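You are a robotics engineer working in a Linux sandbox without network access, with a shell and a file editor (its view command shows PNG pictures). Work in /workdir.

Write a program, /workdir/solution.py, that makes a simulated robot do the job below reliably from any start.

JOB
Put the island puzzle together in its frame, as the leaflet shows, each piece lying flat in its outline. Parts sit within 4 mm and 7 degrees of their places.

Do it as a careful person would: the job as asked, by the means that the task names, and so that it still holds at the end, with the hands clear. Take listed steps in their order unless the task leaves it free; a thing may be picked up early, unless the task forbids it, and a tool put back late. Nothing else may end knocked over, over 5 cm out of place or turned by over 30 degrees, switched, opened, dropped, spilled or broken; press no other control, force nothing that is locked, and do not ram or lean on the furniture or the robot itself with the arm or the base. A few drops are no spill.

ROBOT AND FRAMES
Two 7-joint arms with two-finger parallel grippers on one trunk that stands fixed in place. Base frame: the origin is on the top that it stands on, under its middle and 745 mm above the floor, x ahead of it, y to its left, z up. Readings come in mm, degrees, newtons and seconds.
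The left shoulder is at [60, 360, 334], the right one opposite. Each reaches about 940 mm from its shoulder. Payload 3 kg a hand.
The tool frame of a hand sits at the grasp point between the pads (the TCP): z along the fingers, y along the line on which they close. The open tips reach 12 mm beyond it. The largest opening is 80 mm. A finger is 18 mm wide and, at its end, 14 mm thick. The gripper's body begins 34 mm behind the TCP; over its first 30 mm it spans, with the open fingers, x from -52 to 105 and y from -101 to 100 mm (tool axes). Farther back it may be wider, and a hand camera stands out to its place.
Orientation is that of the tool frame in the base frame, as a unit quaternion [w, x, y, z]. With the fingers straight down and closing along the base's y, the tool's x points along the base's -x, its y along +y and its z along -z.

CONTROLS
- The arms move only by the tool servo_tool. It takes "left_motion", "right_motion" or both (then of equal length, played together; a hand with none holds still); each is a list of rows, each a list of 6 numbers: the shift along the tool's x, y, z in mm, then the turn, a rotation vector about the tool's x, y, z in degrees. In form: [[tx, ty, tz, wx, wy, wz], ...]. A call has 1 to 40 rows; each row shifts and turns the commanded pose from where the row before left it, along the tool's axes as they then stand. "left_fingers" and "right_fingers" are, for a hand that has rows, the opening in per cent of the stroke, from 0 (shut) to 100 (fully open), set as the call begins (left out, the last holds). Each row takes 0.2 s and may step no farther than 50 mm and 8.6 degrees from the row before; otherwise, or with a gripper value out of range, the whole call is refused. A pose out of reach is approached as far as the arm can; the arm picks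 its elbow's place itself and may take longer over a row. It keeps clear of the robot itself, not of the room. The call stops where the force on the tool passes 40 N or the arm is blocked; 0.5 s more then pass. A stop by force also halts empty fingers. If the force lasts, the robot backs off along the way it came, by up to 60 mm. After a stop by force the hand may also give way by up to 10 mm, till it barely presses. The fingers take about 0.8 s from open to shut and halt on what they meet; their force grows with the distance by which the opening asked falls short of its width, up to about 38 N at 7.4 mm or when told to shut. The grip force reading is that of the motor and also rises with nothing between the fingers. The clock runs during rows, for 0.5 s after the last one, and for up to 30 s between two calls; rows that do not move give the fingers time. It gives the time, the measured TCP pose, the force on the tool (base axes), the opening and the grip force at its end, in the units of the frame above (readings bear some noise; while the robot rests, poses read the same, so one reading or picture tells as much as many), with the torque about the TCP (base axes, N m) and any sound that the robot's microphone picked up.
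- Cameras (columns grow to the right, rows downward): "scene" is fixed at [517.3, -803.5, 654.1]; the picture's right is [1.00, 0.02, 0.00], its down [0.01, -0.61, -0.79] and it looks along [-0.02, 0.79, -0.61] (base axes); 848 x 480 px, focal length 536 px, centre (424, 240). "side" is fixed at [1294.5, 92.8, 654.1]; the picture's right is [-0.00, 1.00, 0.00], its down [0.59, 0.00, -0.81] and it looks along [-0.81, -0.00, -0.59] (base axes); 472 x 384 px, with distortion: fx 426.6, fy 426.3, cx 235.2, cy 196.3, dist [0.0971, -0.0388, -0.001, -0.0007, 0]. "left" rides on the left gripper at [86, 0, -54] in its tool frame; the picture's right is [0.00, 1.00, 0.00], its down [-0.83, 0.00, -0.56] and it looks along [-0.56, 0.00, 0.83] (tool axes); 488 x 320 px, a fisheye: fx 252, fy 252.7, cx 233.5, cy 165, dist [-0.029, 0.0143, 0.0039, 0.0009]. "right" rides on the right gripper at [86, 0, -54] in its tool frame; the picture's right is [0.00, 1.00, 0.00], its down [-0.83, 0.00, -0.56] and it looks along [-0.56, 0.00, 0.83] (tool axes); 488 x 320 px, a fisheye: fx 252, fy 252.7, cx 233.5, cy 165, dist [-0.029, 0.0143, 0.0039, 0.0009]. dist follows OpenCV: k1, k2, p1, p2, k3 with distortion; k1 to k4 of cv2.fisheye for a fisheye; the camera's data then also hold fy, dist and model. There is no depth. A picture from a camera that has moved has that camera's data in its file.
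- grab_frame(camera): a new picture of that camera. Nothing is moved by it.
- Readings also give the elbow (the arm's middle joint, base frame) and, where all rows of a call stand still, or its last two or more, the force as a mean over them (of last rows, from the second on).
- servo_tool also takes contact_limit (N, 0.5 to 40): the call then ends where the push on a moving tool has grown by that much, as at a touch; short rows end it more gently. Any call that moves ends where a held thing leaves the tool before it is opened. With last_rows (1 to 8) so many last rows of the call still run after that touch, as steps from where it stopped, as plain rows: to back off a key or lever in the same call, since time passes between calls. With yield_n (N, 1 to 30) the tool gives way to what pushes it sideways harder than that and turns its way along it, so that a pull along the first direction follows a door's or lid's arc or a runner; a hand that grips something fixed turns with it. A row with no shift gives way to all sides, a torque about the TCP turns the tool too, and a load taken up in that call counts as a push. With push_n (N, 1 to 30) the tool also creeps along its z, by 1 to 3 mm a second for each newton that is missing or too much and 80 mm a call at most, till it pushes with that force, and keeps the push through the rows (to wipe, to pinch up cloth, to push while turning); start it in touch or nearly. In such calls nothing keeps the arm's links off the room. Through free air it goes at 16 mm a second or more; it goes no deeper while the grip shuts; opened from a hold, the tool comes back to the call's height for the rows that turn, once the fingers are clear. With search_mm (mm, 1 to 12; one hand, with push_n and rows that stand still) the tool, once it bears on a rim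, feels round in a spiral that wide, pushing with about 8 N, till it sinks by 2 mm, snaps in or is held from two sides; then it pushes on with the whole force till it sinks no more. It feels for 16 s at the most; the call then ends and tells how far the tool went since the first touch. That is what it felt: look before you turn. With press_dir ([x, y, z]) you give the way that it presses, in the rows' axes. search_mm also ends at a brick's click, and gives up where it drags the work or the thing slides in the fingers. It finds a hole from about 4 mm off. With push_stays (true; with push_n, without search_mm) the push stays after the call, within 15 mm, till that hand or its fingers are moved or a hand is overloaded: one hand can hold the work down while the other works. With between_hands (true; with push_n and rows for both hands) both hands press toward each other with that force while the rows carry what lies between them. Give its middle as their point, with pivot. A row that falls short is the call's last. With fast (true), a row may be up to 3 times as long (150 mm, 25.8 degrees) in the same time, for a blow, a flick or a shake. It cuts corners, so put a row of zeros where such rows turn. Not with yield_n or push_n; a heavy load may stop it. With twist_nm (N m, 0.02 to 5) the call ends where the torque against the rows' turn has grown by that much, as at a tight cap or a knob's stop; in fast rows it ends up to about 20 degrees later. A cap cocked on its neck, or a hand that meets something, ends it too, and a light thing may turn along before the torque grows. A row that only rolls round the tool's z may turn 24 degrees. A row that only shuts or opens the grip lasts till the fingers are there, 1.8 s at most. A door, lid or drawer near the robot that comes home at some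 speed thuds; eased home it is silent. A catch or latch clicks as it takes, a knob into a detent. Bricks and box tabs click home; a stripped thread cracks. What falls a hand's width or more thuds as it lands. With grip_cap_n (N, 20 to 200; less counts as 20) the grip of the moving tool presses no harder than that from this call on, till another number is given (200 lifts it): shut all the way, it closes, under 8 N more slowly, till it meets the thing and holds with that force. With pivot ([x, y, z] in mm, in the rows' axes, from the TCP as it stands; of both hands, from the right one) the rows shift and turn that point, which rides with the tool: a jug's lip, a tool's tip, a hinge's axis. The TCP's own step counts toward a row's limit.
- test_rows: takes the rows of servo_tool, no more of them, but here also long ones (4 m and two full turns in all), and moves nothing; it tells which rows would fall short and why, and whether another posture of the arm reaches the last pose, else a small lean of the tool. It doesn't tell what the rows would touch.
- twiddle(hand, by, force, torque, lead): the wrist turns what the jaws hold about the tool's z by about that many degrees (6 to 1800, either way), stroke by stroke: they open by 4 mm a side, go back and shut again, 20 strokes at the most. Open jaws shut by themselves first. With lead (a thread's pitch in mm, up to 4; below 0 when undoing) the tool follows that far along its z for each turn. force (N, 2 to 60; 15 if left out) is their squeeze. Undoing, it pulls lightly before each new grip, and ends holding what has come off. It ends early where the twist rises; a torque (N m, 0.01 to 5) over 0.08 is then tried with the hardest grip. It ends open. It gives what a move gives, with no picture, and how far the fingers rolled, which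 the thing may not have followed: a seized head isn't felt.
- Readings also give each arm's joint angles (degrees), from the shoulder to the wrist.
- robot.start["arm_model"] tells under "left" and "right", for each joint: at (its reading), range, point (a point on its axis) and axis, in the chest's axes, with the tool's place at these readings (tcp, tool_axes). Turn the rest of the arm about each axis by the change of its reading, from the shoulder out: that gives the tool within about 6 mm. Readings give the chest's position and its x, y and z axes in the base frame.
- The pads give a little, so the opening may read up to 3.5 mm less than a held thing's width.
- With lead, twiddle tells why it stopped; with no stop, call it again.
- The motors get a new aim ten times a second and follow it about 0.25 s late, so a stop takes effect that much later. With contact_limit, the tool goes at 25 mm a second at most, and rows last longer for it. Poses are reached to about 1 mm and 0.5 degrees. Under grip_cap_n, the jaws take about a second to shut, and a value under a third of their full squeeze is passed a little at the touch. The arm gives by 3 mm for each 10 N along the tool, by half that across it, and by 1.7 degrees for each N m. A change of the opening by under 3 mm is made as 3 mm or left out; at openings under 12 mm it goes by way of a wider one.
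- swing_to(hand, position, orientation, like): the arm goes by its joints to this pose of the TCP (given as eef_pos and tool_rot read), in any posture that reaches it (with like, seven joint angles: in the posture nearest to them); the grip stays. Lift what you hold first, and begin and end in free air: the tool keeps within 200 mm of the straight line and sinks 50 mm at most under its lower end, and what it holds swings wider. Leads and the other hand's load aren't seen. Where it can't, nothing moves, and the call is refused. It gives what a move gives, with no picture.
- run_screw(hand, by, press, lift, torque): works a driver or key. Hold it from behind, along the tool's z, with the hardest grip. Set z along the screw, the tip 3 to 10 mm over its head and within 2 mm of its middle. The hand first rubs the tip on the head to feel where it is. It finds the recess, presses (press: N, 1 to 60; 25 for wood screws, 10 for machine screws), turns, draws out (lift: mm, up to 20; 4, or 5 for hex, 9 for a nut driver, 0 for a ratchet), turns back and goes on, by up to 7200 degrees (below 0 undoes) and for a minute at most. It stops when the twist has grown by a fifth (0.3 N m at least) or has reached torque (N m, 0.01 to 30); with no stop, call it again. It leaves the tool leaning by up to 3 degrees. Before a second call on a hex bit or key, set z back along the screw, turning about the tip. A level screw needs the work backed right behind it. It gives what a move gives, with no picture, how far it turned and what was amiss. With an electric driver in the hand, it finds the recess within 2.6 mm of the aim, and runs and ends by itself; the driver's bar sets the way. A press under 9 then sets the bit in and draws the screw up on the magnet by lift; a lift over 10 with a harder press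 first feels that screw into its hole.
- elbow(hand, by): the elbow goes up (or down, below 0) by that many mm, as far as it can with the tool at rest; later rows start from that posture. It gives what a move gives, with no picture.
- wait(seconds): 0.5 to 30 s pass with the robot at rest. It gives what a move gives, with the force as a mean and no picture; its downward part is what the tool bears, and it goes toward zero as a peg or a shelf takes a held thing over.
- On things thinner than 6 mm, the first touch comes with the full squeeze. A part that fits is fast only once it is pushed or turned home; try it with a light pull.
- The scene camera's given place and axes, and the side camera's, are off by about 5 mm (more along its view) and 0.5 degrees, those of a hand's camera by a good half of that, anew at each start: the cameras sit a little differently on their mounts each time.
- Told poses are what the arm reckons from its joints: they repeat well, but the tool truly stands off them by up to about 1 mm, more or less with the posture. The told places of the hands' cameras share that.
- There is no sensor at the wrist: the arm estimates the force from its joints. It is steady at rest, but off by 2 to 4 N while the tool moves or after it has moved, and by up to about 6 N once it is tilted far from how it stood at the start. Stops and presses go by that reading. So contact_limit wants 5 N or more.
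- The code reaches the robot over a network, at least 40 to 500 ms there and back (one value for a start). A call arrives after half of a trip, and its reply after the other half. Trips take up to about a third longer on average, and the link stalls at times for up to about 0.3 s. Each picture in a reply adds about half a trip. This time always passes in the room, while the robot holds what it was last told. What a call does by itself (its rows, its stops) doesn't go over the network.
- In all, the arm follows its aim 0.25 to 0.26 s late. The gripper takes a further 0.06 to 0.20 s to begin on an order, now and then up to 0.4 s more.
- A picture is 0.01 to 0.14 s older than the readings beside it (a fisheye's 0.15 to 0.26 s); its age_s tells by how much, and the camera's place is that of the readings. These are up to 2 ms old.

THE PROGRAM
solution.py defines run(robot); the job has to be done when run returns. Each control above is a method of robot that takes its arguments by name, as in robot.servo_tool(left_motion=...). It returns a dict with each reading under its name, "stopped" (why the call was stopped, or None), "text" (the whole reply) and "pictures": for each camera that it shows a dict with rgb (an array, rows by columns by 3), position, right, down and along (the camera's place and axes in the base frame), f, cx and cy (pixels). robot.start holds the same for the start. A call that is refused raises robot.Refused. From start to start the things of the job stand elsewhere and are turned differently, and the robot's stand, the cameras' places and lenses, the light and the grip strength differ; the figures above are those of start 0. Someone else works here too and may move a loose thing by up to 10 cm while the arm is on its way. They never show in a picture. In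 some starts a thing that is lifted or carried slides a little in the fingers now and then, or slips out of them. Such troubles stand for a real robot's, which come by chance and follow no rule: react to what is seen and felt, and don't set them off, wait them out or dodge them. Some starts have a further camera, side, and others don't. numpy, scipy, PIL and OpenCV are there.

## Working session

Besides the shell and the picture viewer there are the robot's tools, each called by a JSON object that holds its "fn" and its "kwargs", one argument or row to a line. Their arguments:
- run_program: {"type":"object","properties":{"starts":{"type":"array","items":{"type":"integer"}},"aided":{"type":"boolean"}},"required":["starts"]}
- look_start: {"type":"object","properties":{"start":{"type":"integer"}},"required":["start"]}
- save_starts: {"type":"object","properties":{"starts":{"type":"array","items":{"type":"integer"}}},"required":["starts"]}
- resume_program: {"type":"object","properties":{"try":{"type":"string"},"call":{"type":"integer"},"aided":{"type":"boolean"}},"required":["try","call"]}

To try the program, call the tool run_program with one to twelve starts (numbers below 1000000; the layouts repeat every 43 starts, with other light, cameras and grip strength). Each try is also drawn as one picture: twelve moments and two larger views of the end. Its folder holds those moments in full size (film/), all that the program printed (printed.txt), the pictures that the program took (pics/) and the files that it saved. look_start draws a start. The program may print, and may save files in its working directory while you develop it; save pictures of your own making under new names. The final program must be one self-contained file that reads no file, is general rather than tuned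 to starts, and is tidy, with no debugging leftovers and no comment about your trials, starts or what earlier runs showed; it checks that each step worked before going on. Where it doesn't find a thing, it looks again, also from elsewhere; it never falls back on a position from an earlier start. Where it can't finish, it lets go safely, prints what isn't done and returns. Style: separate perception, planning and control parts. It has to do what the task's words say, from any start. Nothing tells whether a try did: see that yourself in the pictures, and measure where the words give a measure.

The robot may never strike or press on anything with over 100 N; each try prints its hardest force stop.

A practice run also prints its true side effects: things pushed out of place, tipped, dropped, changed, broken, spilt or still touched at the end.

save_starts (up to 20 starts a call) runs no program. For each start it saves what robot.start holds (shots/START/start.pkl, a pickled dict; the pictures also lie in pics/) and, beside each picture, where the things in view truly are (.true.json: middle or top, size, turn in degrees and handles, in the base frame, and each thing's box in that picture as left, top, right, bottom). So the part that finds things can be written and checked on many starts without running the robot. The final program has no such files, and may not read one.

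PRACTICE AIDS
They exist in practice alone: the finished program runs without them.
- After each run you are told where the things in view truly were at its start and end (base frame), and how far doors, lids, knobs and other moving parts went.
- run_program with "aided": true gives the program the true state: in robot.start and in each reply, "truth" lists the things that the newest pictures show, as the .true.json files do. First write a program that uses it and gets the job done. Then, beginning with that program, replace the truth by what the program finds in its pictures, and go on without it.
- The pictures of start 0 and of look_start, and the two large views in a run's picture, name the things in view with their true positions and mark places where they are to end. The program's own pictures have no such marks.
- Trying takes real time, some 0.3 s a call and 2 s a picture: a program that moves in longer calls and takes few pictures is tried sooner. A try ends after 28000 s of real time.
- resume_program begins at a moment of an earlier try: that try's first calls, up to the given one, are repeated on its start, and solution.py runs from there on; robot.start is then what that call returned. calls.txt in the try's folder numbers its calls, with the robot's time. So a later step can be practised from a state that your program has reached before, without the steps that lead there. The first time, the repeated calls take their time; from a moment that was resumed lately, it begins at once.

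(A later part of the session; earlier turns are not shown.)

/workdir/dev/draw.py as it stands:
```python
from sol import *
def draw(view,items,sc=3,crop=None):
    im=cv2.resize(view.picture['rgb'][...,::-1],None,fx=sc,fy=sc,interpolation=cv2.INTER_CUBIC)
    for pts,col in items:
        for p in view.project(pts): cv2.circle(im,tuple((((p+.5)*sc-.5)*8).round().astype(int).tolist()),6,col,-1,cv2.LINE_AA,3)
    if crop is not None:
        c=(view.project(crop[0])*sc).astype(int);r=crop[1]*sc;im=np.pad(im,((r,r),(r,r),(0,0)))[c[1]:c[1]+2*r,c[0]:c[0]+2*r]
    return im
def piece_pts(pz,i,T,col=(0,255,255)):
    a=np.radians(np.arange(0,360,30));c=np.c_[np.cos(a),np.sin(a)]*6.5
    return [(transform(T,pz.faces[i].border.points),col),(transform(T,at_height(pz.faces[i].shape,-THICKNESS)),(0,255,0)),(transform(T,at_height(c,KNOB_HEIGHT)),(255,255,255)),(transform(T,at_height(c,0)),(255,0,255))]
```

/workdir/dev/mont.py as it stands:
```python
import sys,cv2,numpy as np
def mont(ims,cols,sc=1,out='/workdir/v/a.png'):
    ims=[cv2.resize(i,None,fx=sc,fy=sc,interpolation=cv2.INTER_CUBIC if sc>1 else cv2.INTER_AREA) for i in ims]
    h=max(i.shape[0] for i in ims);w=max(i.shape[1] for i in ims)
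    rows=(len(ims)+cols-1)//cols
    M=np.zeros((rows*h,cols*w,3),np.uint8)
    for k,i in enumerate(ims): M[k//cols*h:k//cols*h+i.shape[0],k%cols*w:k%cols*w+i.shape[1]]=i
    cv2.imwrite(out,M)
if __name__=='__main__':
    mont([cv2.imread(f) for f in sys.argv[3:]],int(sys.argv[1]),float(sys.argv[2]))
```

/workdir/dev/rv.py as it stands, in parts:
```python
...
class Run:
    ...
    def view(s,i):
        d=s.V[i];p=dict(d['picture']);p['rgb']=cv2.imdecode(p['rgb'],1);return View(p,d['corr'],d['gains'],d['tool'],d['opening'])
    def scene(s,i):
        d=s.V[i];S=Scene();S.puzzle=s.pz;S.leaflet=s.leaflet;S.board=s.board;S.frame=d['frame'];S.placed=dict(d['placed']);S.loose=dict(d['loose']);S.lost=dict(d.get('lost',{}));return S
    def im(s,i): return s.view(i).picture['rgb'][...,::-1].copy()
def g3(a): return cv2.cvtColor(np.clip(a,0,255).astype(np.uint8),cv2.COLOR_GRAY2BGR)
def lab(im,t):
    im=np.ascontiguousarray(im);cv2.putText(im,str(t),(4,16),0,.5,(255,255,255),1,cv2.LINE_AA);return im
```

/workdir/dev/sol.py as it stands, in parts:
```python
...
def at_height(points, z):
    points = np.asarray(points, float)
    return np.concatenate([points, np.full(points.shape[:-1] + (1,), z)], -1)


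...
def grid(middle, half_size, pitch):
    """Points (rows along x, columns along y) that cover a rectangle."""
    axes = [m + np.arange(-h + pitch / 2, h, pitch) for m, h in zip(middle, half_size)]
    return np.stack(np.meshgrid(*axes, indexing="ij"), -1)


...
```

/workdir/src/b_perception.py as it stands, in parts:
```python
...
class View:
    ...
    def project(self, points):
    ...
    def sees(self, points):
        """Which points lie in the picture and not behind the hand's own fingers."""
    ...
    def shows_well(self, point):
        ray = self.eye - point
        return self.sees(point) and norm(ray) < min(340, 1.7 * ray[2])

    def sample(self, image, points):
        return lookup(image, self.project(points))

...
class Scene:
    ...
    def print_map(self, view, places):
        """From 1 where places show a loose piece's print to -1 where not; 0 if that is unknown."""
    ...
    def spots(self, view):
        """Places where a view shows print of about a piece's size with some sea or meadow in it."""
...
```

{"fn": "run_program", "kwargs": {
  "starts": [487,531,576,622,666,710,754,798,842,886,931,975]
}}

```text
start 487: the program ran to its end; ended at 717 s after 358 calls; force stops 0; side effects: none; picture: runs/013_start487/film.png
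truly, at the start (base frame, mm): puzzle piece middle [459.0, 85.0, 23.0], turned 70.0 degrees; puzzle piece middle [719.0, -540.0, 23.0], turned -72.0 degrees; puzzle piece middle [459.0, -323.0, 23.0], turned 114.0 degrees; puzzle piece middle [566.0, 80.0, 23.0], turned 56.0 degrees; puzzle piece middle [629.0, -356.0, 23.0], turned -167.0 degrees; puzzle piece middle [618.0, -457.0, 23.0], turned 118.0 degrees; puzzle piece middle [511.0, 166.0, 23.0], turned 116.0 degrees; puzzle piece middle [521.0, 289.0, 23.0], turned 74.0 degrees; puzzle piece middle [458.0, -491.0, 23.0], turned 138.0 degrees; puzzle piece middle [619.0, 253.0, 23.0], turned 66.0 degrees; puzzle piece middle [510.0, -411.0, 23.0], turned 162.0 degrees; puzzle piece middle [707.0, -169.0, 23.0], turned -59.0 degrees; puzzle piece middle [671.0, 81.0, 23.0], turned 98.0 degrees; puzzle frame middle [540.0, -120.0, 15.0], turned 90.0 degrees; red work board middle [565.0, -120.0, 5.0], turned 90.0 degrees; island puzzle leaflet middle [250.0, -114.0, 133.0], turned 96.0 degrees
truly, at the end (base frame, mm): puzzle piece middle [481.0, -210.0, 28.0], turned 90.0 degrees; puzzle piece middle [476.0, -150.0, 28.0], turned 90.0 degrees; puzzle piece middle [486.0, -96.0, 28.0], turned 90.0 degrees; puzzle piece middle [480.0, -34.0, 28.0], turned 90.0 degrees; puzzle piece middle [546.0, -210.0, 28.0], turned 90.0 degrees; puzzle piece middle [525.0, -166.0, 28.0], turned 90.0 degrees; puzzle piece middle [546.0, -126.0, 28.0], turned 90.0 degrees; puzzle piece middle [540.0, -72.0, 28.0], turned 90.0 degrees; puzzle piece middle [538.0, -23.0, 28.0], turned 90.0 degrees; puzzle piece middle [601.0, -207.0, 28.0], turned 90.0 degrees; puzzle piece middle [595.0, -153.0, 28.0], turned 90.0 degrees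; puzzle piece middle [600.0, -94.0, 28.0], turned 90.0 degrees; puzzle piece middle [597.0, -33.0, 28.0], turned 90.0 degrees
['left', 'right', 'scene', 'side'] side unused The puzzle is complete.
robot s 716.6 real s 981 views 95 SHORT 0 MISHAP 0 SLID 0 SEEK 0 STAGE 0 worst [1.47 1.33 0.51 0.63]

start 531: the program ran to its end; ended at 739 s after 360 calls; force stops 0; side effects: none; picture: runs/013_start531/film.png
truly, at the start (base frame, mm): puzzle piece middle [438.0, 282.0, 23.0], turned -56.0 degrees; puzzle piece middle [573.0, -107.0, 23.0], turned -160.0 degrees; puzzle piece middle [479.0, -115.0, 23.0], turned 180.0 degrees; puzzle piece middle [566.0, 280.0, 23.0], turned 56.0 degrees; puzzle piece middle [677.0, -119.0, 23.0], turned 36.0 degrees; puzzle piece middle [615.0, -397.0, 14.0], turned 4.0 degrees; puzzle piece middle [513.0, 410.0, 23.0], turned 87.0 degrees; puzzle piece middle [570.0, 513.0, 21.0], turned 178.0 degrees; puzzle piece middle [409.0, -296.0, 23.0], turned 142.0 degrees; puzzle piece middle [682.0, 460.0, 23.0], turned -105.0 degrees; puzzle piece middle [513.0, -254.0, 23.0], turned -21.0 degrees; puzzle piece middle [726.0, 3.0, 23.0], turned -117.0 degrees; puzzle piece middle [679.0, 306.0, 23.0], turned 92.0 degrees; puzzle frame middle [540.0, 80.0, 15.0], turned 90.0 degrees; red work board middle [565.0, 80.0, 5.0], turned 90.0 degrees; red t-shirt middle [540.0, 786.0, 28.0], its own corners (two of the hem, then the upper outer ends) [[603.0, 768.0, 2.0], [574.0, 855.0, 2.0], [544.0, 882.0, 1.0], [584.0, 704.0, 1.0]], the middle of its top edge [440.0, 807.0, 2.0], 20% lying open
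truly, at the end (base frame, mm): puzzle piece middle [480.0, -10.0, 28.0], turned 90.0 degrees; puzzle piece middle [476.0, 51.0, 28.0], turned 90.0 degrees; puzzle piece middle [485.0, 106.0, 28.0], turned 90.0 degrees; puzzle piece middle [479.0, 167.0, 28.0], turned 90.0 degrees; puzzle piece middle [545.0, -9.0, 28.0], turned 90.0 degrees; puzzle piece middle [524.0, 34.0, 28.0], turned 90.0 degrees; puzzle piece middle [545.0, 75.0, 28.0], turned 90.0 degrees; puzzle piece middle [539.0, 129.0, 28.0], turned 90.0 degrees; puzzle piece middle [537.0, 178.0, 28.0], turned 90.0 degrees; puzzle piece middle [599.0, -6.0, 28.0], turned 90.0 degrees; puzzle piece middle [593.0, 48.0, 28.0], turned 90.0 degrees; puzzle piece middle [599.0, 107.0, 28.0], turned 90.0 degrees; puzzle piece middle [596.0, 168.0, 28.0], turned 90.0 degrees
['left', 'right', 'scene', 'side'] side unused The puzzle is complete.
robot s 738.8 real s 1014 views 96 SHORT 0 MISHAP 0 SLID 1 SEEK 0 STAGE 0 worst [1.66 1.41 0.63 0.51]

start 576: the program ran to its end; ended at 924 s after 418 calls; force stops 0; side effects: none; picture: runs/013_start576/film.png
truly, at the start (base frame, mm): puzzle piece middle [459.0, 185.0, 23.0], turned 70.0 degrees; puzzle piece middle [720.0, -383.0, 23.0], turned -4.0 degrees; puzzle piece middle [459.0, -223.0, 23.0], turned 114.0 degrees; puzzle piece middle [566.0, 180.0, 23.0], turned 56.0 degrees; puzzle piece middle [602.0, -507.0, 14.0], turned 129.0 degrees; puzzle piece middle [679.0, -256.0, 23.0], turned 86.0 degrees; puzzle piece middle [511.0, 266.0, 23.0], turned 116.0 degrees; puzzle piece middle [672.0, 348.0, 23.0], turned 92.0 degrees; puzzle piece middle [458.0, -391.0, 23.0], turned 138.0 degrees; puzzle piece middle [546.0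, 381.0, 23.0], turned 90.0 degrees; puzzle piece middle [510.0, -311.0, 23.0], turned 162.0 degrees; puzzle piece middle [561.0, -221.0, 23.0], turned 46.0 degrees; puzzle piece middle [671.0, 181.0, 23.0], turned 98.0 degrees; puzzle frame middle [540.0, -20.0, 15.0], turned 90.0 degrees; red work board middle [565.0, -20.0, 5.0], turned 90.0 degrees; red t-shirt middle [540.0, 686.0, 28.0], its own corners (two of the hem, then the upper outer ends) [[603.0, 668.0, 2.0], [574.0, 755.0, 2.0], [544.0, 782.0, 1.0], [584.0, 604.0, 1.0]], the middle of its top edge [440.0, 707.0, 2.0], 20% lying open
truly, at the end (base frame, mm): puzzle piece middle [480.0, -110.0, 28.0], turned 90.0 degrees; puzzle piece middle [476.0, -49.0, 28.0], turned 90.0 degrees; puzzle piece middle [485.0, 4.0, 28.0], turned 90.0 degrees; puzzle piece middle [479.0, 67.0, 28.0], turned 90.0 degrees; puzzle piece middle [545.0, -110.0, 28.0], turned 90.0 degrees; puzzle piece middle [525.0, -66.0, 28.0], turned 90.0 degrees; puzzle piece middle [545.0, -26.0, 28.0], turned 90.0 degrees; puzzle piece middle [540.0, 28.0, 28.0], turned 90.0 degrees; puzzle piece middle [538.0, 78.0, 28.0], turned 90.0 degrees; puzzle piece middle [601.0, -106.0, 28.0], turned 90.0 degrees; puzzle piece middle [594.0, -52.0, 28.0], turned 90.0 degrees; puzzle piece middle [599.0, 7.0, 28.0], turned 90.0 degrees; puzzle piece middle [597.0, 68.0, 28.0], turned 90.0 degrees
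['left', 'right', 'scene', 'side'] Piece 0: it did not arrive with the hand.
Piece 2: it did not arrive with the hand.
Piece 7: it has left the fingers.
The puzzle is complete.
robot s 924.0 real s 1196 views 106 SHORT 3 MISHAP 3 SLID 2 SEEK 1 STAGE 0 worst [1.63 1.56 0.7  0.4 ]

start 622: the program ran to its end; ended at 785 s after 394 calls; force stops 0; side effects: none; picture: runs/013_start622/film.png
truly, at the start (base frame, mm): puzzle piece middle [453.0, 207.0, 23.0], turned -44.0 degrees; puzzle piece middle [608.0, -368.0, 23.0], turned 167.0 degrees; puzzle piece middle [411.0, -237.0, 23.0], turned 14.0 degrees; puzzle piece middle [566.0, 180.0, 23.0], turned 56.0 degrees; puzzle piece middle [633.0, -225.0, 23.0], turned 169.0 degrees; puzzle piece middle [559.0, -498.0, 14.0], turned 105.0 degrees; puzzle piece middle [436.0, 330.0, 23.0], turned 119.0 degrees; puzzle piece middle [581.0, 414.0, 21.0], turned -47.0 degrees; puzzle piece middle [411.0, -375.0, 23.0], turned 56.0 degrees; puzzle piece middle [556.0, 305.0, 23.0], turned -141.0 degrees; puzzle piece middle [510.0, -311.0, 23.0], turned 162.0 degrees; puzzle piece middle [719.0, -90.0, 23.0], turned -125.0 degrees; puzzle piece middle [671.0, 181.0, 23.0], turned 98.0 degrees; puzzle frame middle [540.0, -20.0, 15.0], turned 90.0 degrees; red work board middle [565.0, -20.0, 5.0], turned 90.0 degrees; island puzzle leaflet middle [247.0, 37.0, 133.0], turned 88.0 degrees
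truly, at the end (base frame, mm): puzzle piece middle [481.0, -110.0, 28.0], turned 90.0 degrees; puzzle piece middle [476.0, -50.0, 28.0], turned 90.0 degrees; puzzle piece middle [485.0, 5.0, 28.0], turned 90.0 degrees; puzzle piece middle [479.0, 66.0, 28.0], turned 90.0 degrees; puzzle piece middle [545.0, -110.0, 28.0], turned 90.0 degrees; puzzle piece middle [525.0, -66.0, 28.0], turned 90.0 degrees; puzzle piece middle [546.0, -26.0, 28.0], turned 90.0 degrees; puzzle piece middle [539.0, 28.0, 28.0], turned 90.0 degrees; puzzle piece middle [537.0, 77.0, 28.0], turned 91.0 degrees; puzzle piece middle [601.0, -106.0, 28.0], turned 90.0 degrees; puzzle piece middle [594.0, -53.0, 28.0], turned 90.0 degrees; puzzle piece middle [599.0, 7.0, 28.0], turned 90.0 degrees; puzzle piece middle [597.0, 68.0, 28.0], turned 90.0 degrees
['left', 'right', 'scene', 'side'] side unused Piece 9: it did not arrive with the hand.
The puzzle is complete.
robot s 785.3 real s 1053 views 100 SHORT 1 MISHAP 1 SLID 2 SEEK 0 STAGE 0 worst [1.64 1.42 0.48 0.54]

start 666: the program ran to its end; ended at 769 s after 374 calls; force stops 0; side effects: none; picture: runs/013_start666/film.png
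truly, at the start (base frame, mm): puzzle piece middle [459.0, 85.0, 23.0], turned 70.0 degrees; puzzle piece middle [632.0, -528.0, 23.0], turned 37.0 degrees; puzzle piece middle [411.0, -388.0, 23.0], turned 108.0 degrees; puzzle piece middle [566.0, 80.0, 23.0], turned 56.0 degrees; puzzle piece middle [677.0, -320.0, 23.0], turned 36.0 degrees; puzzle piece middle [620.0, -406.0, 23.0], turned 133.0 degrees; puzzle piece middle [511.0, 166.0, 23.0], turned 116.0 degrees; puzzle piece middle [662.0, 275.0, 23.0], turned -7.0 degrees; puzzle piece middle [386.0, -495.0, 19.0], turned 165.0 degrees; puzzle piece middle [569.0, 285.0, 23.0], turned -114.0 degrees; puzzle piece middle [510.0, -411.0, 23.0], turned 162.0 degrees; puzzle piece middle [728.0, -200.0, 23.0], turned -113.0 degrees; puzzle piece middle [675.0, 118.0, 23.0], turned 118.0 degrees; puzzle frame middle [540.0, -120.0, 15.0], turned 90.0 degrees; red work board middle [565.0, -120.0, 5.0], turned 90.0 degrees; island puzzle leaflet middle [230.0, -70.0, 133.0], turned 93.0 degrees
truly, at the end (base frame, mm): puzzle piece middle [481.0, -210.0, 28.0], turned 90.0 degrees; puzzle piece middle [476.0, -151.0, 28.0], turned 90.0 degrees; puzzle piece middle [486.0, -95.0, 28.0], turned 90.0 degrees; puzzle piece middle [479.0, -34.0, 28.0], turned 90.0 degrees; puzzle piece middle [545.0, -210.0, 28.0], turned 90.0 degrees; puzzle piece middle [525.0, -166.0, 28.0], turned 90.0 degrees; puzzle piece middle [546.0, -126.0, 28.0], turned 90.0 degrees; puzzle piece middle [540.0, -71.0, 28.0], turned 90.0 degrees; puzzle piece middle [538.0, -22.0, 28.0], turned 90.0 degrees; puzzle piece middle [601.0, -206.0, 28.0], turned 90.0 degrees; puzzle piece middle [595.0, -153.0, 28.0], turned 90.0 degrees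; puzzle piece middle [600.0, -94.0, 28.0], turned 90.0 degrees; puzzle piece middle [597.0, -32.0, 28.0], turned 90.0 degrees
['left', 'right', 'scene', 'side'] side unused The puzzle is complete.
robot s 768.4 real s 1040 views 96 SHORT 1 MISHAP 0 SLID 1 SEEK 0 STAGE 0 worst [2.3  1.79 0.88 0.5 ]

start 710: the program ran to its end; ended at 855 s after 372 calls; force stops 0; side effects: none; picture: runs/013_start710/film.png
truly, at the start (base frame, mm): puzzle piece middle [445.0, 112.0, 23.0], turned 97.0 degrees; puzzle piece middle [559.0, -564.0, 20.0], turned 119.0 degrees; puzzle piece middle [459.0, -323.0, 23.0], turned 114.0 degrees; puzzle piece middle [566.0, 80.0, 23.0], turned 56.0 degrees; puzzle piece middle [669.0, -527.0, 23.0], turned 134.0 degrees; puzzle piece middle [719.0, -233.0, 23.0], turned 172.0 degrees; puzzle piece middle [548.0, 280.0, 23.0], turned -149.0 degrees; puzzle piece middle [683.0, 320.0, 20.0], turned 175.0 degrees; puzzle piece middle [458.0, -491.0, 23.0], turned 138.0 degrees; puzzle piece middle [679.0, 202.0, 23.0], turned 66.0 degrees; puzzle piece middle [510.0, -411.0, 23.0], turned 162.0 degrees; puzzle piece middle [561.0, -321.0, 23.0], turned 46.0 degrees; puzzle piece middle [689.0, 97.0, 23.0], turned -121.0 degrees; puzzle frame middle [540.0, -120.0, 15.0], turned 90.0 degrees; red work board middle [565.0, -120.0, 5.0], turned 90.0 degrees; red t-shirt middle [540.0, 586.0, 28.0], its own corners (two of the hem, then the upper outer ends) [[603.0, 568.0, 2.0], [574.0, 655.0, 2.0], [544.0, 682.0, 1.0], [584.0, 504.0, 1.0]], the middle of its top edge [440.0, 607.0, 2.0], 20% lying open
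truly, at the end (base frame, mm): puzzle piece middle [480.0, -210.0, 28.0], turned 90.0 degrees; puzzle piece middle [476.0, -150.0, 28.0], turned 90.0 degrees; puzzle piece middle [485.0, -95.0, 28.0], turned 90.0 degrees; puzzle piece middle [479.0, -34.0, 28.0], turned 90.0 degrees; puzzle piece middle [545.0, -210.0, 28.0], turned 90.0 degrees; puzzle piece middle [524.0, -166.0, 28.0], turned 90.0 degrees; puzzle piece middle [545.0, -125.0, 28.0], turned 90.0 degrees; puzzle piece middle [539.0, -70.0, 28.0], turned 90.0 degrees; puzzle piece middle [537.0, -22.0, 28.0], turned 90.0 degrees; puzzle piece middle [600.0, -206.0, 28.0], turned 90.0 degrees; puzzle piece middle [594.0, -153.0, 28.0], turned 90.0 degrees; puzzle piece middle [599.0, -94.0, 28.0], turned 90.0 degrees; puzzle piece middle [597.0, -32.0, 28.0], turned 90.0 degrees
['left', 'right', 'scene', 'side'] side unused The puzzle is complete.
robot s 854.9 real s 1103 views 98 SHORT 0 MISHAP 0 SLID 0 SEEK 0 STAGE 0 worst [1.97 0.91 0.65 0.34]

start 754: the program ran to its end; ended at 781 s after 356 calls; force stops 0; side effects: none; picture: runs/013_start754/film.png
truly, at the start (base frame, mm): puzzle piece middle [441.0, 94.0, 23.0], turned 22.0 degrees; puzzle piece middle [712.0, -604.0, 14.0], turned -5.0 degrees; puzzle piece middle [395.0, -409.0, 21.0], turned 6.0 degrees; puzzle piece middle [566.0, 80.0, 23.0], turned 56.0 degrees; puzzle piece middle [717.0, -192.0, 23.0], turned -21.0 degrees; puzzle piece middle [592.0, -586.0, 14.0], turned 150.0 degrees; puzzle piece middle [574.0, 293.0, 23.0], turned -79.0 degrees; puzzle piece middle [472.0, 198.0, 23.0], turned -162.0 degrees; puzzle piece middle [420.0, -499.0, 23.0], turned 73.0 degrees; puzzle piece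 middle [615.0, 172.0, 23.0], turned 97.0 degrees; puzzle piece middle [510.0, -411.0, 23.0], turned 162.0 degrees; puzzle piece middle [704.0, -307.0, 23.0], turned -168.0 degrees; puzzle piece middle [671.0, 81.0, 23.0], turned 98.0 degrees; puzzle frame middle [540.0, -120.0, 15.0], turned 90.0 degrees; red work board middle [565.0, -120.0, 5.0], turned 90.0 degrees; red t-shirt middle [540.0, 586.0, 28.0], its own corners (two of the hem, then the upper outer ends) [[603.0, 568.0, 2.0], [574.0, 655.0, 2.0], [544.0, 682.0, 1.0], [584.0, 504.0, 1.0]], the middle of its top edge [440.0, 607.0, 2.0], 20% lying open
truly, at the end (base frame, mm): puzzle piece middle [481.0, -210.0, 28.0], turned 90.0 degrees; puzzle piece middle [476.0, -149.0, 28.0], turned 90.0 degrees; puzzle piece middle [485.0, -96.0, 28.0], turned 90.0 degrees; puzzle piece middle [479.0, -34.0, 28.0], turned 90.0 degrees; puzzle piece middle [545.0, -210.0, 28.0], turned 90.0 degrees; puzzle piece middle [525.0, -166.0, 28.0], turned 90.0 degrees; puzzle piece middle [546.0, -126.0, 28.0], turned 90.0 degrees; puzzle piece middle [540.0, -72.0, 28.0], turned 91.0 degrees; puzzle piece middle [537.0, -22.0, 28.0], turned 90.0 degrees; puzzle piece middle [601.0, -206.0, 28.0], turned 90.0 degrees; puzzle piece middle [594.0, -153.0, 28.0], turned 90.0 degrees; puzzle piece middle [600.0, -94.0, 28.0], turned 90.0 degrees; puzzle piece middle [597.0, -32.0, 28.0], turned 90.0 degrees
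['left', 'right', 'scene', 'side'] side unused The puzzle is complete.
robot s 780.3 real s 1035 views 95 SHORT 0 MISHAP 0 SLID 0 SEEK 0 STAGE 0 worst [2.45 1.88 0.55 0.45]

start 798: the program ran to its end; ended at 683 s after 367 calls; force stops 0; side effects: none; picture: runs/013_start798/film.png
truly, at the start (base frame, mm): puzzle piece middle [645.0, 301.0, 23.0], turned 156.0 degrees; puzzle piece middle [228.0, -316.0, 20.0], turned -148.0 degrees; puzzle piece middle [234.0, -62.0, 23.0], turned -135.0 degrees; puzzle piece middle [669.0, 151.0, 23.0], turned 11.0 degrees; puzzle piece middle [319.0, -363.0, 23.0], turned 123.0 degrees; puzzle piece middle [425.0, -281.0, 23.0], turned -61.0 degrees; puzzle piece middle [808.0, 309.0, 23.0], turned -177.0 degrees; puzzle piece middle [892.0, 230.0, 23.0], turned -60.0 degrees; puzzle piece middle [156.0, -156.0, 23.0], turned -34.0 degrees; puzzle piece middle [834.0, 139.0, 23.0], turned -22.0 degrees; puzzle piece middle [282.0, -157.0, 23.0], turned 117.0 degrees; puzzle piece middle [627.0, -90.0, 23.0], turned 4.0 degrees; puzzle piece middle [744.0, 77.0, 23.0], turned 53.0 degrees; puzzle frame middle [509.0, 28.0, 15.0], turned 45.0 degrees; red work board middle [527.0, 10.0, 5.0], turned 45.0 degrees; island puzzle leaflet middle [281.0, 263.0, 133.0], turned 45.0 degrees
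truly, at the end (base frame, mm): puzzle piece middle [404.0, 7.0, 28.0], turned 45.0 degrees; puzzle piece middle [443.0, 53.0, 28.0], turned 45.0 degrees; puzzle piece middle [488.0, 85.0, 28.0], turned 45.0 degrees; puzzle piece middle [527.0, 133.0, 28.0], turned 45.0 degrees; puzzle piece middle [449.0, -39.0, 28.0], turned 45.0 degrees; puzzle piece middle [466.0, 6.0, 28.0], turned 45.0 degrees; puzzle piece middle [509.0, 20.0, 28.0], turned 45.0 degrees; puzzle piece middle [543.0, 63.0, 28.0], turned 45.0 degrees; puzzle piece middle [576.0, 99.0, 28.0], turned 45.0 degrees; puzzle piece middle [491.0, -75.0, 28.0], turned 45.0 degrees; puzzle piece middle [524.0, -33.0, 28.0], turned 45.0 degrees; puzzle piece middle [570.0, 5.0, 28.0], turned 45.0 degrees; puzzle piece middle [612.0, 50.0, 28.0], turned 45.0 degrees
['left', 'right', 'scene', 'side'] The puzzle is complete.
robot s 682.9 real s 977 views 99 SHORT 0 MISHAP 0 SLID 4 SEEK 0 STAGE 1 worst [1.58 1.43 0.6  0.51]

start 842: the program ran to its end; ended at 718 s after 364 calls; force stops 0; side effects: none; picture: runs/013_start842/film.png
truly, at the start (base frame, mm): puzzle piece middle [459.0, 185.0, 23.0], turned 70.0 degrees; puzzle piece middle [676.0, -453.0, 21.0], turned -39.0 degrees; puzzle piece middle [407.0, -212.0, 23.0], turned 11.0 degrees; puzzle piece middle [566.0, 180.0, 23.0], turned 56.0 degrees; puzzle piece middle [670.0, -284.0, 23.0], turned 124.0 degrees; puzzle piece middle [431.0, -507.0, 14.0], turned -74.0 degrees; puzzle piece middle [465.0, 296.0, 23.0], turned 139.0 degrees; puzzle piece middle [698.0, 317.0, 23.0], turned -40.0 degrees; puzzle piece middle [458.0, -391.0, 23.0], turned 138.0 degrees; puzzle piece middle [573.0, 337.0, 23.0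], turned 78.0 degrees; puzzle piece middle [510.0, -311.0, 23.0], turned 162.0 degrees; puzzle piece middle [706.0, -65.0, 23.0], turned 62.0 degrees; puzzle piece middle [671.0, 181.0, 23.0], turned 98.0 degrees; puzzle frame middle [540.0, -20.0, 15.0], turned 90.0 degrees; red work board middle [565.0, -20.0, 5.0], turned 90.0 degrees; red t-shirt middle [540.0, 686.0, 28.0], its own corners (two of the hem, then the upper outer ends) [[603.0, 668.0, 2.0], [574.0, 755.0, 2.0], [544.0, 782.0, 1.0], [584.0, 604.0, 1.0]], the middle of its top edge [440.0, 707.0, 2.0], 20% lying open
truly, at the end (base frame, mm): puzzle piece middle [481.0, -110.0, 28.0], turned 90.0 degrees; puzzle piece middle [476.0, -49.0, 28.0], turned 90.0 degrees; puzzle piece middle [485.0, 5.0, 28.0], turned 90.0 degrees; puzzle piece middle [479.0, 66.0, 28.0], turned 90.0 degrees; puzzle piece middle [546.0, -110.0, 28.0], turned 90.0 degrees; puzzle piece middle [525.0, -66.0, 28.0], turned 90.0 degrees; puzzle piece middle [546.0, -25.0, 28.0], turned 89.0 degrees; puzzle piece middle [539.0, 30.0, 28.0], turned 90.0 degrees; puzzle piece middle [538.0, 78.0, 28.0], turned 90.0 degrees; puzzle piece middle [601.0, -106.0, 28.0], turned 90.0 degrees; puzzle piece middle [595.0, -53.0, 28.0], turned 90.0 degrees; puzzle piece middle [600.0, 7.0, 28.0], turned 90.0 degrees; puzzle piece middle [597.0, 68.0, 28.0], turned 90.0 degrees
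['left', 'right', 'scene', 'side'] side unused The puzzle is complete.
robot s 717.7 real s 989 views 95 SHORT 0 MISHAP 0 SLID 1 SEEK 0 STAGE 0 worst [1.55 1.16 0.65 0.32]

start 886: the program ran to its end; ended at 842 s after 443 calls; force stops 0; side effects: none; picture: runs/013_start886/film.png
truly, at the start (base frame, mm): puzzle piece middle [562.0, 265.0, 23.0], turned 25.0 degrees; puzzle piece middle [291.0, -381.0, 19.0], turned -62.0 degrees; puzzle piece middle [273.0, -23.0, 23.0], turned 69.0 degrees; puzzle piece middle [634.0, 186.0, 23.0], turned 11.0 degrees; puzzle piece middle [534.0, -121.0, 23.0], turned -72.0 degrees; puzzle piece middle [328.0, -195.0, 23.0], turned 88.0 degrees; puzzle piece middle [623.0, 350.0, 23.0], turned -38.0 degrees; puzzle piece middle [856.0, 296.0, 21.0], turned -112.0 degrees; puzzle piece middle [154.0, -141.0, 23.0], turned 92.0 degrees; puzzle piece middle [733.0, 216.0, 23.0], turned 52.0 degrees; puzzle piece middle [246.0, -121.0, 23.0], turned 117.0 degrees; puzzle piece middle [347.0, -93.0, 23.0], turned 1.0 degrees; puzzle piece middle [709.0, 113.0, 23.0], turned 53.0 degrees; red work board middle [491.0, 46.0, 5.0], turned 45.0 degrees; puzzle frame middle [474.0, 64.0, 15.0], turned 45.0 degrees; island puzzle leaflet middle [198.0, 220.0, 133.0], turned 41.0 degrees
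truly, at the end (base frame, mm): puzzle piece middle [368.0, 42.0, 28.0], turned 45.0 degrees; puzzle piece middle [408.0, 88.0, 28.0], turned 45.0 degrees; puzzle piece middle [453.0, 120.0, 28.0], turned 45.0 degrees; puzzle piece middle [492.0, 167.0, 28.0], turned 45.0 degrees; puzzle piece middle [413.0, -3.0, 28.0], turned 45.0 degrees; puzzle piece middle [430.0, 42.0, 28.0], turned 45.0 degrees; puzzle piece middle [474.0, 56.0, 28.0], turned 45.0 degrees; puzzle piece middle [508.0, 98.0, 28.0], turned 45.0 degrees; puzzle piece middle [541.0, 133.0, 28.0], turned 45.0 degrees; puzzle piece middle [455.0, -41.0, 28.0], turned 45.0 degrees; puzzle piece middle [488.0, 1.0, 28.0], turned 45.0 degrees; puzzle piece middle [534.0, 40.0, 28.0], turned 45.0 degrees; puzzle piece middle [576.0, 85.0, 28.0], turned 45.0 degrees
['left', 'right', 'scene', 'side'] Piece 1: it did not arrive with the hand.
Piece 3: it did not arrive with the hand.
The puzzle is complete.
robot s 841.7 real s 1190 views 121 SHORT 2 MISHAP 2 SLID 1 SEEK 0 STAGE 0 worst [1.56 1.67 0.81 0.48]

start 931: the program ran to its end; ended at 875 s after 392 calls; force stops 0; side effects: none; picture: runs/013_start931/film.png
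truly, at the start (base frame, mm): puzzle piece middle [459.0, 185.0, 23.0], turned 70.0 degrees; puzzle piece middle [629.0, -453.0, 21.0], turned 151.0 degrees; puzzle piece middle [459.0, -223.0, 23.0], turned 114.0 degrees; puzzle piece middle [638.0, 292.0, 23.0], turned -144.0 degrees; puzzle piece middle [728.0, -120.0, 23.0], turned 20.0 degrees; puzzle piece middle [520.0, -473.0, 18.0], turned -26.0 degrees; puzzle piece middle [511.0, 266.0, 23.0], turned 116.0 degrees; puzzle piece middle [646.0, 417.0, 21.0], turned -142.0 degrees; puzzle piece middle [408.0, -380.0, 23.0], turned 149.0 degrees; puzzle piece middle [542.0, 394.0, 23.0], turned 113.0 degrees; puzzle piece middle [510.0, -311.0, 23.0], turned 162.0 degrees; puzzle piece middle [674.0, -342.0, 23.0], turned 16.0 degrees; puzzle piece middle [671.0, 181.0, 23.0], turned 98.0 degrees; puzzle frame middle [540.0, -20.0, 15.0], turned 90.0 degrees; red work board middle [565.0, -20.0, 5.0], turned 90.0 degrees; red t-shirt middle [540.0, 686.0, 28.0], its own corners (two of the hem, then the upper outer ends) [[603.0, 668.0, 2.0], [574.0, 755.0, 2.0], [544.0, 782.0, 1.0], [584.0, 604.0, 1.0]], the middle of its top edge [440.0, 707.0, 2.0], 20% lying open
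truly, at the end (base frame, mm): puzzle piece middle [480.0, -110.0, 28.0], turned 90.0 degrees; puzzle piece middle [475.0, -50.0, 28.0], turned 90.0 degrees; puzzle piece middle [484.0, 4.0, 28.0], turned 90.0 degrees; puzzle piece middle [478.0, 66.0, 28.0], turned 90.0 degrees; puzzle piece middle [544.0, -110.0, 28.0], turned 90.0 degrees; puzzle piece middle [524.0, -66.0, 28.0], turned 90.0 degrees; puzzle piece middle [545.0, -27.0, 28.0], turned 90.0 degrees; puzzle piece middle [539.0, 28.0, 28.0], turned 90.0 degrees; puzzle piece middle [537.0, 77.0, 28.0], turned 90.0 degrees; puzzle piece middle [600.0, -106.0, 28.0], turned 90.0 degrees; puzzle piece middle [593.0, -53.0, 28.0], turned 90.0 degrees; puzzle piece middle [598.0, 7.0, 28.0], turned 90.0 degrees; puzzle piece middle [596.0, 67.0, 28.0], turned 90.0 degrees
['left', 'right', 'scene', 'side'] Piece 9: it did not arrive with the hand.
The puzzle is complete.
robot s 875.2 real s 1145 views 100 SHORT 1 MISHAP 1 SLID 4 SEEK 0 STAGE 0 worst [1.49 1.49 0.7  0.78]

start 975: the program ran to its end; ended at 708 s after 389 calls; force stops 0; side effects: none; picture: runs/013_start975/film.png
truly, at the start (base frame, mm): puzzle piece middle [390.0, 50.0, 23.0], turned 22.0 degrees; puzzle piece middle [674.0, -618.0, 19.0], turned 155.0 degrees; puzzle piece middle [409.0, -373.0, 23.0], turned 114.0 degrees; puzzle piece middle [516.0, 30.0, 23.0], turned 56.0 degrees; puzzle piece middle [668.0, -227.0, 23.0], turned 111.0 degrees; puzzle piece middle [530.0, -597.0, 23.0], turned -3.0 degrees; puzzle piece middle [509.0, 233.0, 23.0], turned -160.0 degrees; puzzle piece middle [622.0, 198.0, 23.0], turned 92.0 degrees; puzzle piece middle [408.0, -541.0, 23.0], turned 138.0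 degrees; puzzle piece middle [565.0, 122.0, 23.0], turned 97.0 degrees; puzzle piece middle [460.0, -461.0, 23.0], turned 162.0 degrees; puzzle piece middle [675.0, -387.0, 23.0], turned -60.0 degrees; puzzle piece middle [621.0, 31.0, 23.0], turned 98.0 degrees; red work board middle [515.0, -170.0, 5.0], turned 90.0 degrees; puzzle frame middle [490.0, -170.0, 15.0], turned 90.0 degrees; red t-shirt middle [490.0, 536.0, 28.0], its own corners (two of the hem, then the upper outer ends) [[553.0, 518.0, 2.0], [524.0, 605.0, 2.0], [494.0, 632.0, 1.0], [534.0, 454.0, 1.0]], the middle of its top edge [390.0, 557.0, 2.0], 20% lying open
truly, at the end (base frame, mm): puzzle piece middle [430.0, -260.0, 28.0], turned 90.0 degrees; puzzle piece middle [426.0, -199.0, 28.0], turned 90.0 degrees; puzzle piece middle [435.0, -146.0, 28.0], turned 90.0 degrees; puzzle piece middle [429.0, -84.0, 28.0], turned 90.0 degrees; puzzle piece middle [495.0, -260.0, 28.0], turned 90.0 degrees; puzzle piece middle [473.0, -216.0, 28.0], turned 90.0 degrees; puzzle piece middle [494.0, -176.0, 28.0], turned 89.0 degrees; puzzle piece middle [488.0, -122.0, 28.0], turned 90.0 degrees; puzzle piece middle [488.0, -73.0, 28.0], turned 90.0 degrees; puzzle piece middle [550.0, -257.0, 28.0], turned 90.0 degrees; puzzle piece middle [544.0, -203.0, 28.0], turned 90.0 degrees; puzzle piece middle [549.0, -144.0, 28.0], turned 90.0 degrees; puzzle piece middle [547.0, -83.0, 28.0], turned 90.0 degrees
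['left', 'right', 'scene', 'side'] side unused Piece 3: it did not arrive with the hand.
The puzzle is complete.
robot s 707.5 real s 1016 views 105 SHORT 1 MISHAP 1 SLID 2 SEEK 0 STAGE 0 worst [1.63 1.6  0.69 0.46]
```

```bash
cd /workdir && grep -h "SHORT" runs/013_start*/log.txt | cut -c1-200; grep -v "framefit\| rec \|  move\|  swing\|  held\|entry\|fingers\|error\|  seat" runs/013_start886/log.txt | cut -c1-110 | awk '{printf "%s | ", $0} NR%2==0 {print ""}' | sed 's/  */ /g' | sed -n 8,48p
```

```text
[  214.4 v22]   move right [ 546.94 -114.81   76.87] err [  44.66 -293.09    1.03] 29.31 F [-0.8, -0.7, 0.2] [0.19, -0.32, 0.03] 0.0  SHORT stopped in row 7 (right hand): the held thing left the tool;
[  310.9 v32]   move left [ 605.   -108.91   76.8 ] err [-11.8  105.91   0.5 ] 0.27 F [-1.9, 0.3, -0.3] [0.06, -0.1, -0.11] 0.0  SHORT stopped in row 22 (left hand): the held thing left the tool; the 
[  686.6 v77]   move right [ 458.17 -222.22   76.6 ] err [-0.97  0.02 -0.2 ] 0.1 F [-1.2, -0.6, -0.6] [-0.02, -0.29, -0.08] 0.0  SHORT stopped in row 6 (right hand): the held thing left the tool; the 
[  619.5 v77]   move left [540.01  30.95  77.19] err [ 13.49 111.05   3.71] 40.36 F [0.2, 1.0, -0.8] [0.03, 0.1, 0.18] 0.0  SHORT stopped in row 17 (left hand): the held thing left the tool; the comma
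[  538.5 v64]   move right [ 629.83 -525.04   34.1 ] err [ 0.27 -0.16  2.  ] 0.32 F [-3.7, -1.9, 0.2] [0.18, -0.38, -0.1] 39.7 g SHORT stopped in row 8 (right hand): the force on the tool changed by a
[  259.9 v37]   move left [410.76  -9.25  77.6 ] err [ 48.14 -45.75   0.4 ] 47.67 F [1.2, -0.5, 1.2] [0.08, 0.0, -0.04] 0.0  SHORT stopped in row 12 (left hand): the held thing left the tool; the comm
[  721.0 v104]   move left [428.07  42.4   76.74] err [ -58.87 -139.5     0.56] 25.17 F [-0.5, -0.2, 1.5] [0.04, -0.08, -0.09] 0.0  SHORT stopped in row 7 (left hand): the held thing left the tool; th
[  670.3 v77]   move left [537.35  31.22  88.77] err [ 63.85 228.68   3.73] 78.22 F [1.6, 2.4, -0.2] [-0.1, 0.2, 0.13] 0.0  SHORT stopped in row 10 (left hand): the held thing left the tool; the comma
[  593.2 v88]   move right [ 472.98 -216.22   77.3 ] err [  42.92 -284.78    0.9 ] 70.08 F [-0.4, -0.1, 1.0] [0.02, -0.19, -0.08] 0.0  SHORT stopped in row 6 (right hand): the held thing left the tool
[ 67.6 v8] goto left cost 0.8 of 219 lean 10 | [ 67.6 v9] calib [-1.69 2.56 -6.3 -0.24 -0. 0.03] [473.33 63.47 14. 44.69 0. ] 0.16 | 
[ 71.8 v9] goto left cost 1.1 of 221 lean 20 | [ 71.8 v10] calib [-1.8 2.65 -6.29 -0.21 0.05 0.04] [473.39 63.57 14. 44.7 0. ] 0.21 | 
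[ 71.8 v10] known 0 | [ 71.8 v10] known 0 | 
[ 71.8 v10] known 0 | [ 71.8 v10] known 1 | 
[ 71.8 v10] known 2 | [ 71.8 v10] known 2 | 
[ 71.8 v10] known 2 | [ 71.8 v10] known 3 | 
[ 71.8 v10] known 3 | [ 71.8 v10] known 4 | 
[ 71.8 v10] known 4 | [ 88.2 v10] goto left cost 1.0 of 345 lean 27 | 
[ 88.2 v11] known 8 | [ 95.0 v11] goto left cost 0.9 of 116 lean 27 | 
[ 95.0 v12] known 9 | [ 101.8 v12] goto left cost 0.8 of 360 lean 27 | 
[ 101.8 v13] known 10 | [ 107.7 v13] goto left cost 0.4 of 335 lean 27 | 
[ 107.7 v14] known 12 | [ 114.3 v14] goto left cost 0.9 of 146 lean 27 | 
[ 114.3 v15] known 12 | [ 119.5 v15] goto left cost 1.8 of 71 lean 27 | 
[ 119.5 v16] known 12 | [ 125.8 v16] goto left cost 0.3 of 369 lean 27 | 
[ 125.8 v17] known 12 | [ 132.4 v17] goto left cost 0.7 of 377 lean 27 | 
[ 132.4 v18] known 12 | [ 138.9 v18] goto left cost 0.3 of 448 lean 27 | 
[ 138.9 v19] known 12 | [ 144.4 v19] goto left cost 0.5 of 406 lean 27 | 
[ 144.4 v20] known 12 | [ 150.0 v20] goto left cost 0.3 of 330 lean 27 | 
[ 150.0 v21] known 12 | [ 157.2 v21] goto left cost 0.7 of 245 lean 27 | 
[ 157.2 v22] known 12 | [ 163.2 v22] goto left cost 1.0 of 57 lean 27 | 
[ 163.2 v23] known 12 | [ 168.8 v23] goto left cost 0.7 of 196 lean 27 | 
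[ 168.8 v24] known 12 | [ 174.1 v24] goto left cost 0.4 of 231 lean 27 | 
[ 174.1 v25] known 12 | [ 179.7 v25] goto left cost 0.4 of 271 lean 27 | 
[ 179.7 v26] known 12 | [ 185.8 v26] goto left cost 0.4 of 289 lean 27 | 
[ 185.8 v27] known 12 | [ 191.3 v27] goto left cost 0.3 of 293 lean 27 | 
[ 191.3 v28] known 12 | [ 197.3 v28] goto left cost 1.8 of 55 lean 27 | 
[ 197.3 v29] known 12 | [ 205.4 v29] goto left cost 1.5 of 313 lean 18 | 
[ 205.4 v30] known 12 | [ 205.4 v30] approached 2 [558.82 265.35 16.73 25.05 0.2 ] | 
[ 245.9 v35] goto left cost 2.3 of 558 lean 18 | [ 245.9 v36] known 12 | 
[ 245.9 v36] approached 1 [ 531.32 -116.29 16.85 -72.18 0.13] | [ 259.9 v37] MISHAP in move_on it did not arrive with the hand | 
[ 269.4 v37] goto left cost 0.4 of 403 lean 27 | [ 279.3 v38] goto right cost 0.7 of 415 lean 27 | 
[ 279.3 v39] known 12 | [ 286.1 v39] goto right cost 1.3 of 479 lean 14 | 
[ 286.1 v40] known 12 | [ 286.1 v40] approached 1 [471.1 -61.87 27.61 -11.41 1.05] | 
[ 330.3 v45] goto left cost 1.2 of 227 lean 18 | [ 330.3 v46] known 12 | 
[ 330.3 v46] approached 0 [734.35 212.53 16.9 52.08 0.08] | [ 370.5 v51] goto left cost 1.4 of 314 lean 18 | 
[ 370.5 v52] known 12 | [ 370.5 v52] approached 4 [ 247.66 -120.87 17.05 116.78 0.02] | 
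[ 409.3 v57] goto left cost 1.0 of 503 lean 18 | [ 409.3 v58] known 12 | 
[ 409.3 v58] approached 8 [347.67 -97.82 17.04 0.44 0.06] | [ 445.5 v63] goto left cost 0.7 of 367 lean 18 | 
[ 445.5 v64] known 12 | [ 445.5 v64] approached 11 [710.97 113. 16.86 52.68 0.09] | 
[ 482.9 v69] goto left cost 2.6 of 146 lean 18 | [ 482.9 v70] known 12 | 
[ 482.9 v70] approached 12 [ 152.9 -139.25 17.12 92.24 0.02] | [ 520.4 v75] goto left cost 0.7 of 415 lean 18 | 
```

View /workdir/runs/013_start886/film.png

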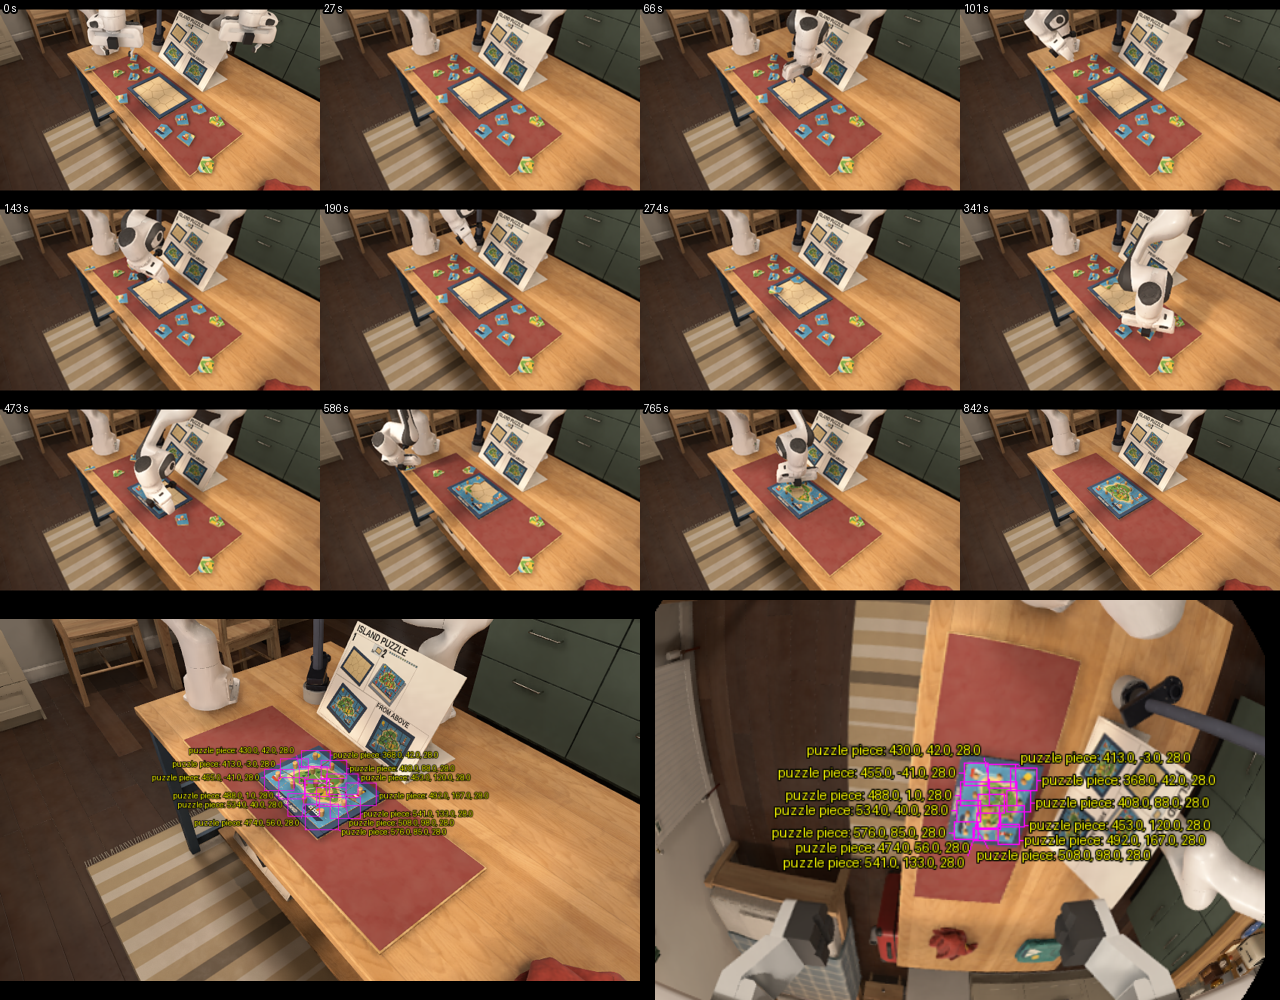

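```bash
cd /workdir && grep " rec " runs/013_start886/log.txt | grep -E "\[ ?(2[6-9][0-9]|3[01][0-9])\. +-3[5-9]" | cut -c1-120; grep "swing" runs/013_start886/log.txt | awk '/ v1[0-9]\] | v2[0-8]\] | v8[0-3]\]/' | cut -c1-65 | paste - - ; cd dev; export OMP_NUM_THREADS=1 OPENBLAS_NUM_THREADS=1; cat > t25.py <<'E'
from rv import *
R=Run(13,886)
P=np.array([291,-381,15.]);ims=[]
for i in list(range(0,30))+[80,81,82,83]:
    v=R.view(i);S=R.scene(max(i,11))
    if v.sees(P):
        sp=[s for s in S.spots(v) if norm(s-P[:2])<50]
        print(i,R.V[i]['cam'],v.shows_well(P),norm(v.eye-P).round(),sp)
        u=v.project(P).astype(int);im=cv2.copyMakeBorder(R.im(i),50,50,50,50,0)
        ims.append(lab(cv2.resize(im[u[1]:u[1]+100,u[0]:u[0]+100],None,fx=2,fy=2),i))
mont(ims,7)
E
python3 t25.py
```

```text
[  573.4 v84]   rec 5 [ 296. -377.   14.  -63.   10.] 0.86 0.5
[  578.6 v85]   rec 5 [ 296. -377.   14.  -63.    9.] 0.87 0.45
[   88.2 v10]   swing left 1 [570.99 307.84 156.84] [  1.2  14.2 	[   95.0 v11]   swing left 1 [832.01 340.84 156.84] [-3.7 50.1  0
[  101.8 v12]   swing left 1 [ 366.35 -223.35  156.84] [60.  48.2	[  107.7 v13]   swing left 1 [ 280.56 -162.63  156.84] [60.  31.1
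[  114.3 v14]   swing left 1 [ 334.84 -356.01  156.84] [60.7 57.6	[  119.5 v15]   swing left 1 [ 225.19 -245.34  156.84] [65.6 34.6
[  125.8 v16]   swing left 1 [ 353.86 -128.03  156.84] [56.1 31.1	[  132.4 v17]   swing left 1 [ 488.7  -212.01  156.84] [47.5 55.1
[  138.9 v18]   swing left 1 [643.3  -43.78 156.84] [29.5 54.9  0	[  144.4 v19]   swing left 1 [518.52  37.51 156.84] [ 32.5  30.  
[  150.0 v20]   swing left 1 [681.88 218.32 156.84] [10.5 43.7  1	[  157.2 v21]   swing left 1 [775.4  142.61 156.84] [ 7.5 54.7  5
[  163.2 v22]   swing left 1 [865.45 283.29 156.84] [  8.3  54.2 	[  168.8 v23]   swing left 1 [785.41 409.33 156.84] [-7.8 51.6 -3
[  174.1 v24]   swing left 1 [697.48 505.89 156.84] [-14.   47.  	[  179.7 v25]   swing left 1 [560.52 352.64 156.84] [ -1.6  20.5 
[  185.8 v26]   swing left 1 [398.94 158.35 156.84] [ 22.5   5.9 	[  191.3 v27]   swing left 1 [223.49 -15.47 156.84] [ 60.7   7.9 
[  197.3 v28]   swing left 1 [105.61 -97.53 156.84] [ 57.5   4.4 	[  556.2 v81]   swing left 1 [ 373.78 -142.75  156.84] [59.4 35.5
[  561.8 v82]   swing left 1 [685.39 175.74 156.84] [16.3 47.8 -0	[  569.8 v83]   swing left 1 [344.69 319.99 670.23] [  7.5 -34.9 
[  573.4 v83]   swing right 1 [ 357.61 -375.5   156.84] [ -2.8  -	
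0 scene False 1365.0 [array([ 299.5, -372.5])]
1 side False 797.0 [array([ 287.5, -381.5])]
2 left False 710.0 [array([ 290.5, -363.5])]
13 left True 305.0 [array([ 284.5, -369.5])]
15 left True 235.0 []
18 left True 324.0 [array([ 305.5, -375.5])]
29 left False 426.0 [array([ 287.5, -372.5])]
```

View /workdir/v/a.png

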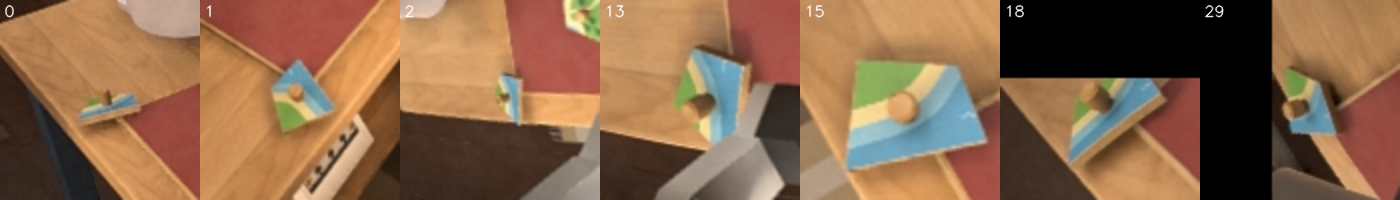

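```bash
cd /workdir/dev; export OMP_NUM_THREADS=1 OPENBLAS_NUM_THREADS=1; cat > t25.py <<'E'
from rv import *
R=Run(13,886);v=R.view(15);S=R.scene(15)
T=grid((290,-380),(200,200),3.0);P=at_height(T,S.LEVEL)
pm=S.print_map(v,T);w,vi=(v.sample(f(v),P) for f in (whiteness,vividness))
m=ndimage.binary_opening((pm>0)&(w<1))
mont([np.clip(v.sample(v.colour,P),0,255).astype(np.uint8)[...,::-1],g3(pm*127+128),g3(vi*255),g3(m*255)],4,2.5)
E
python3 t25.py
```

```text
(no output)
```

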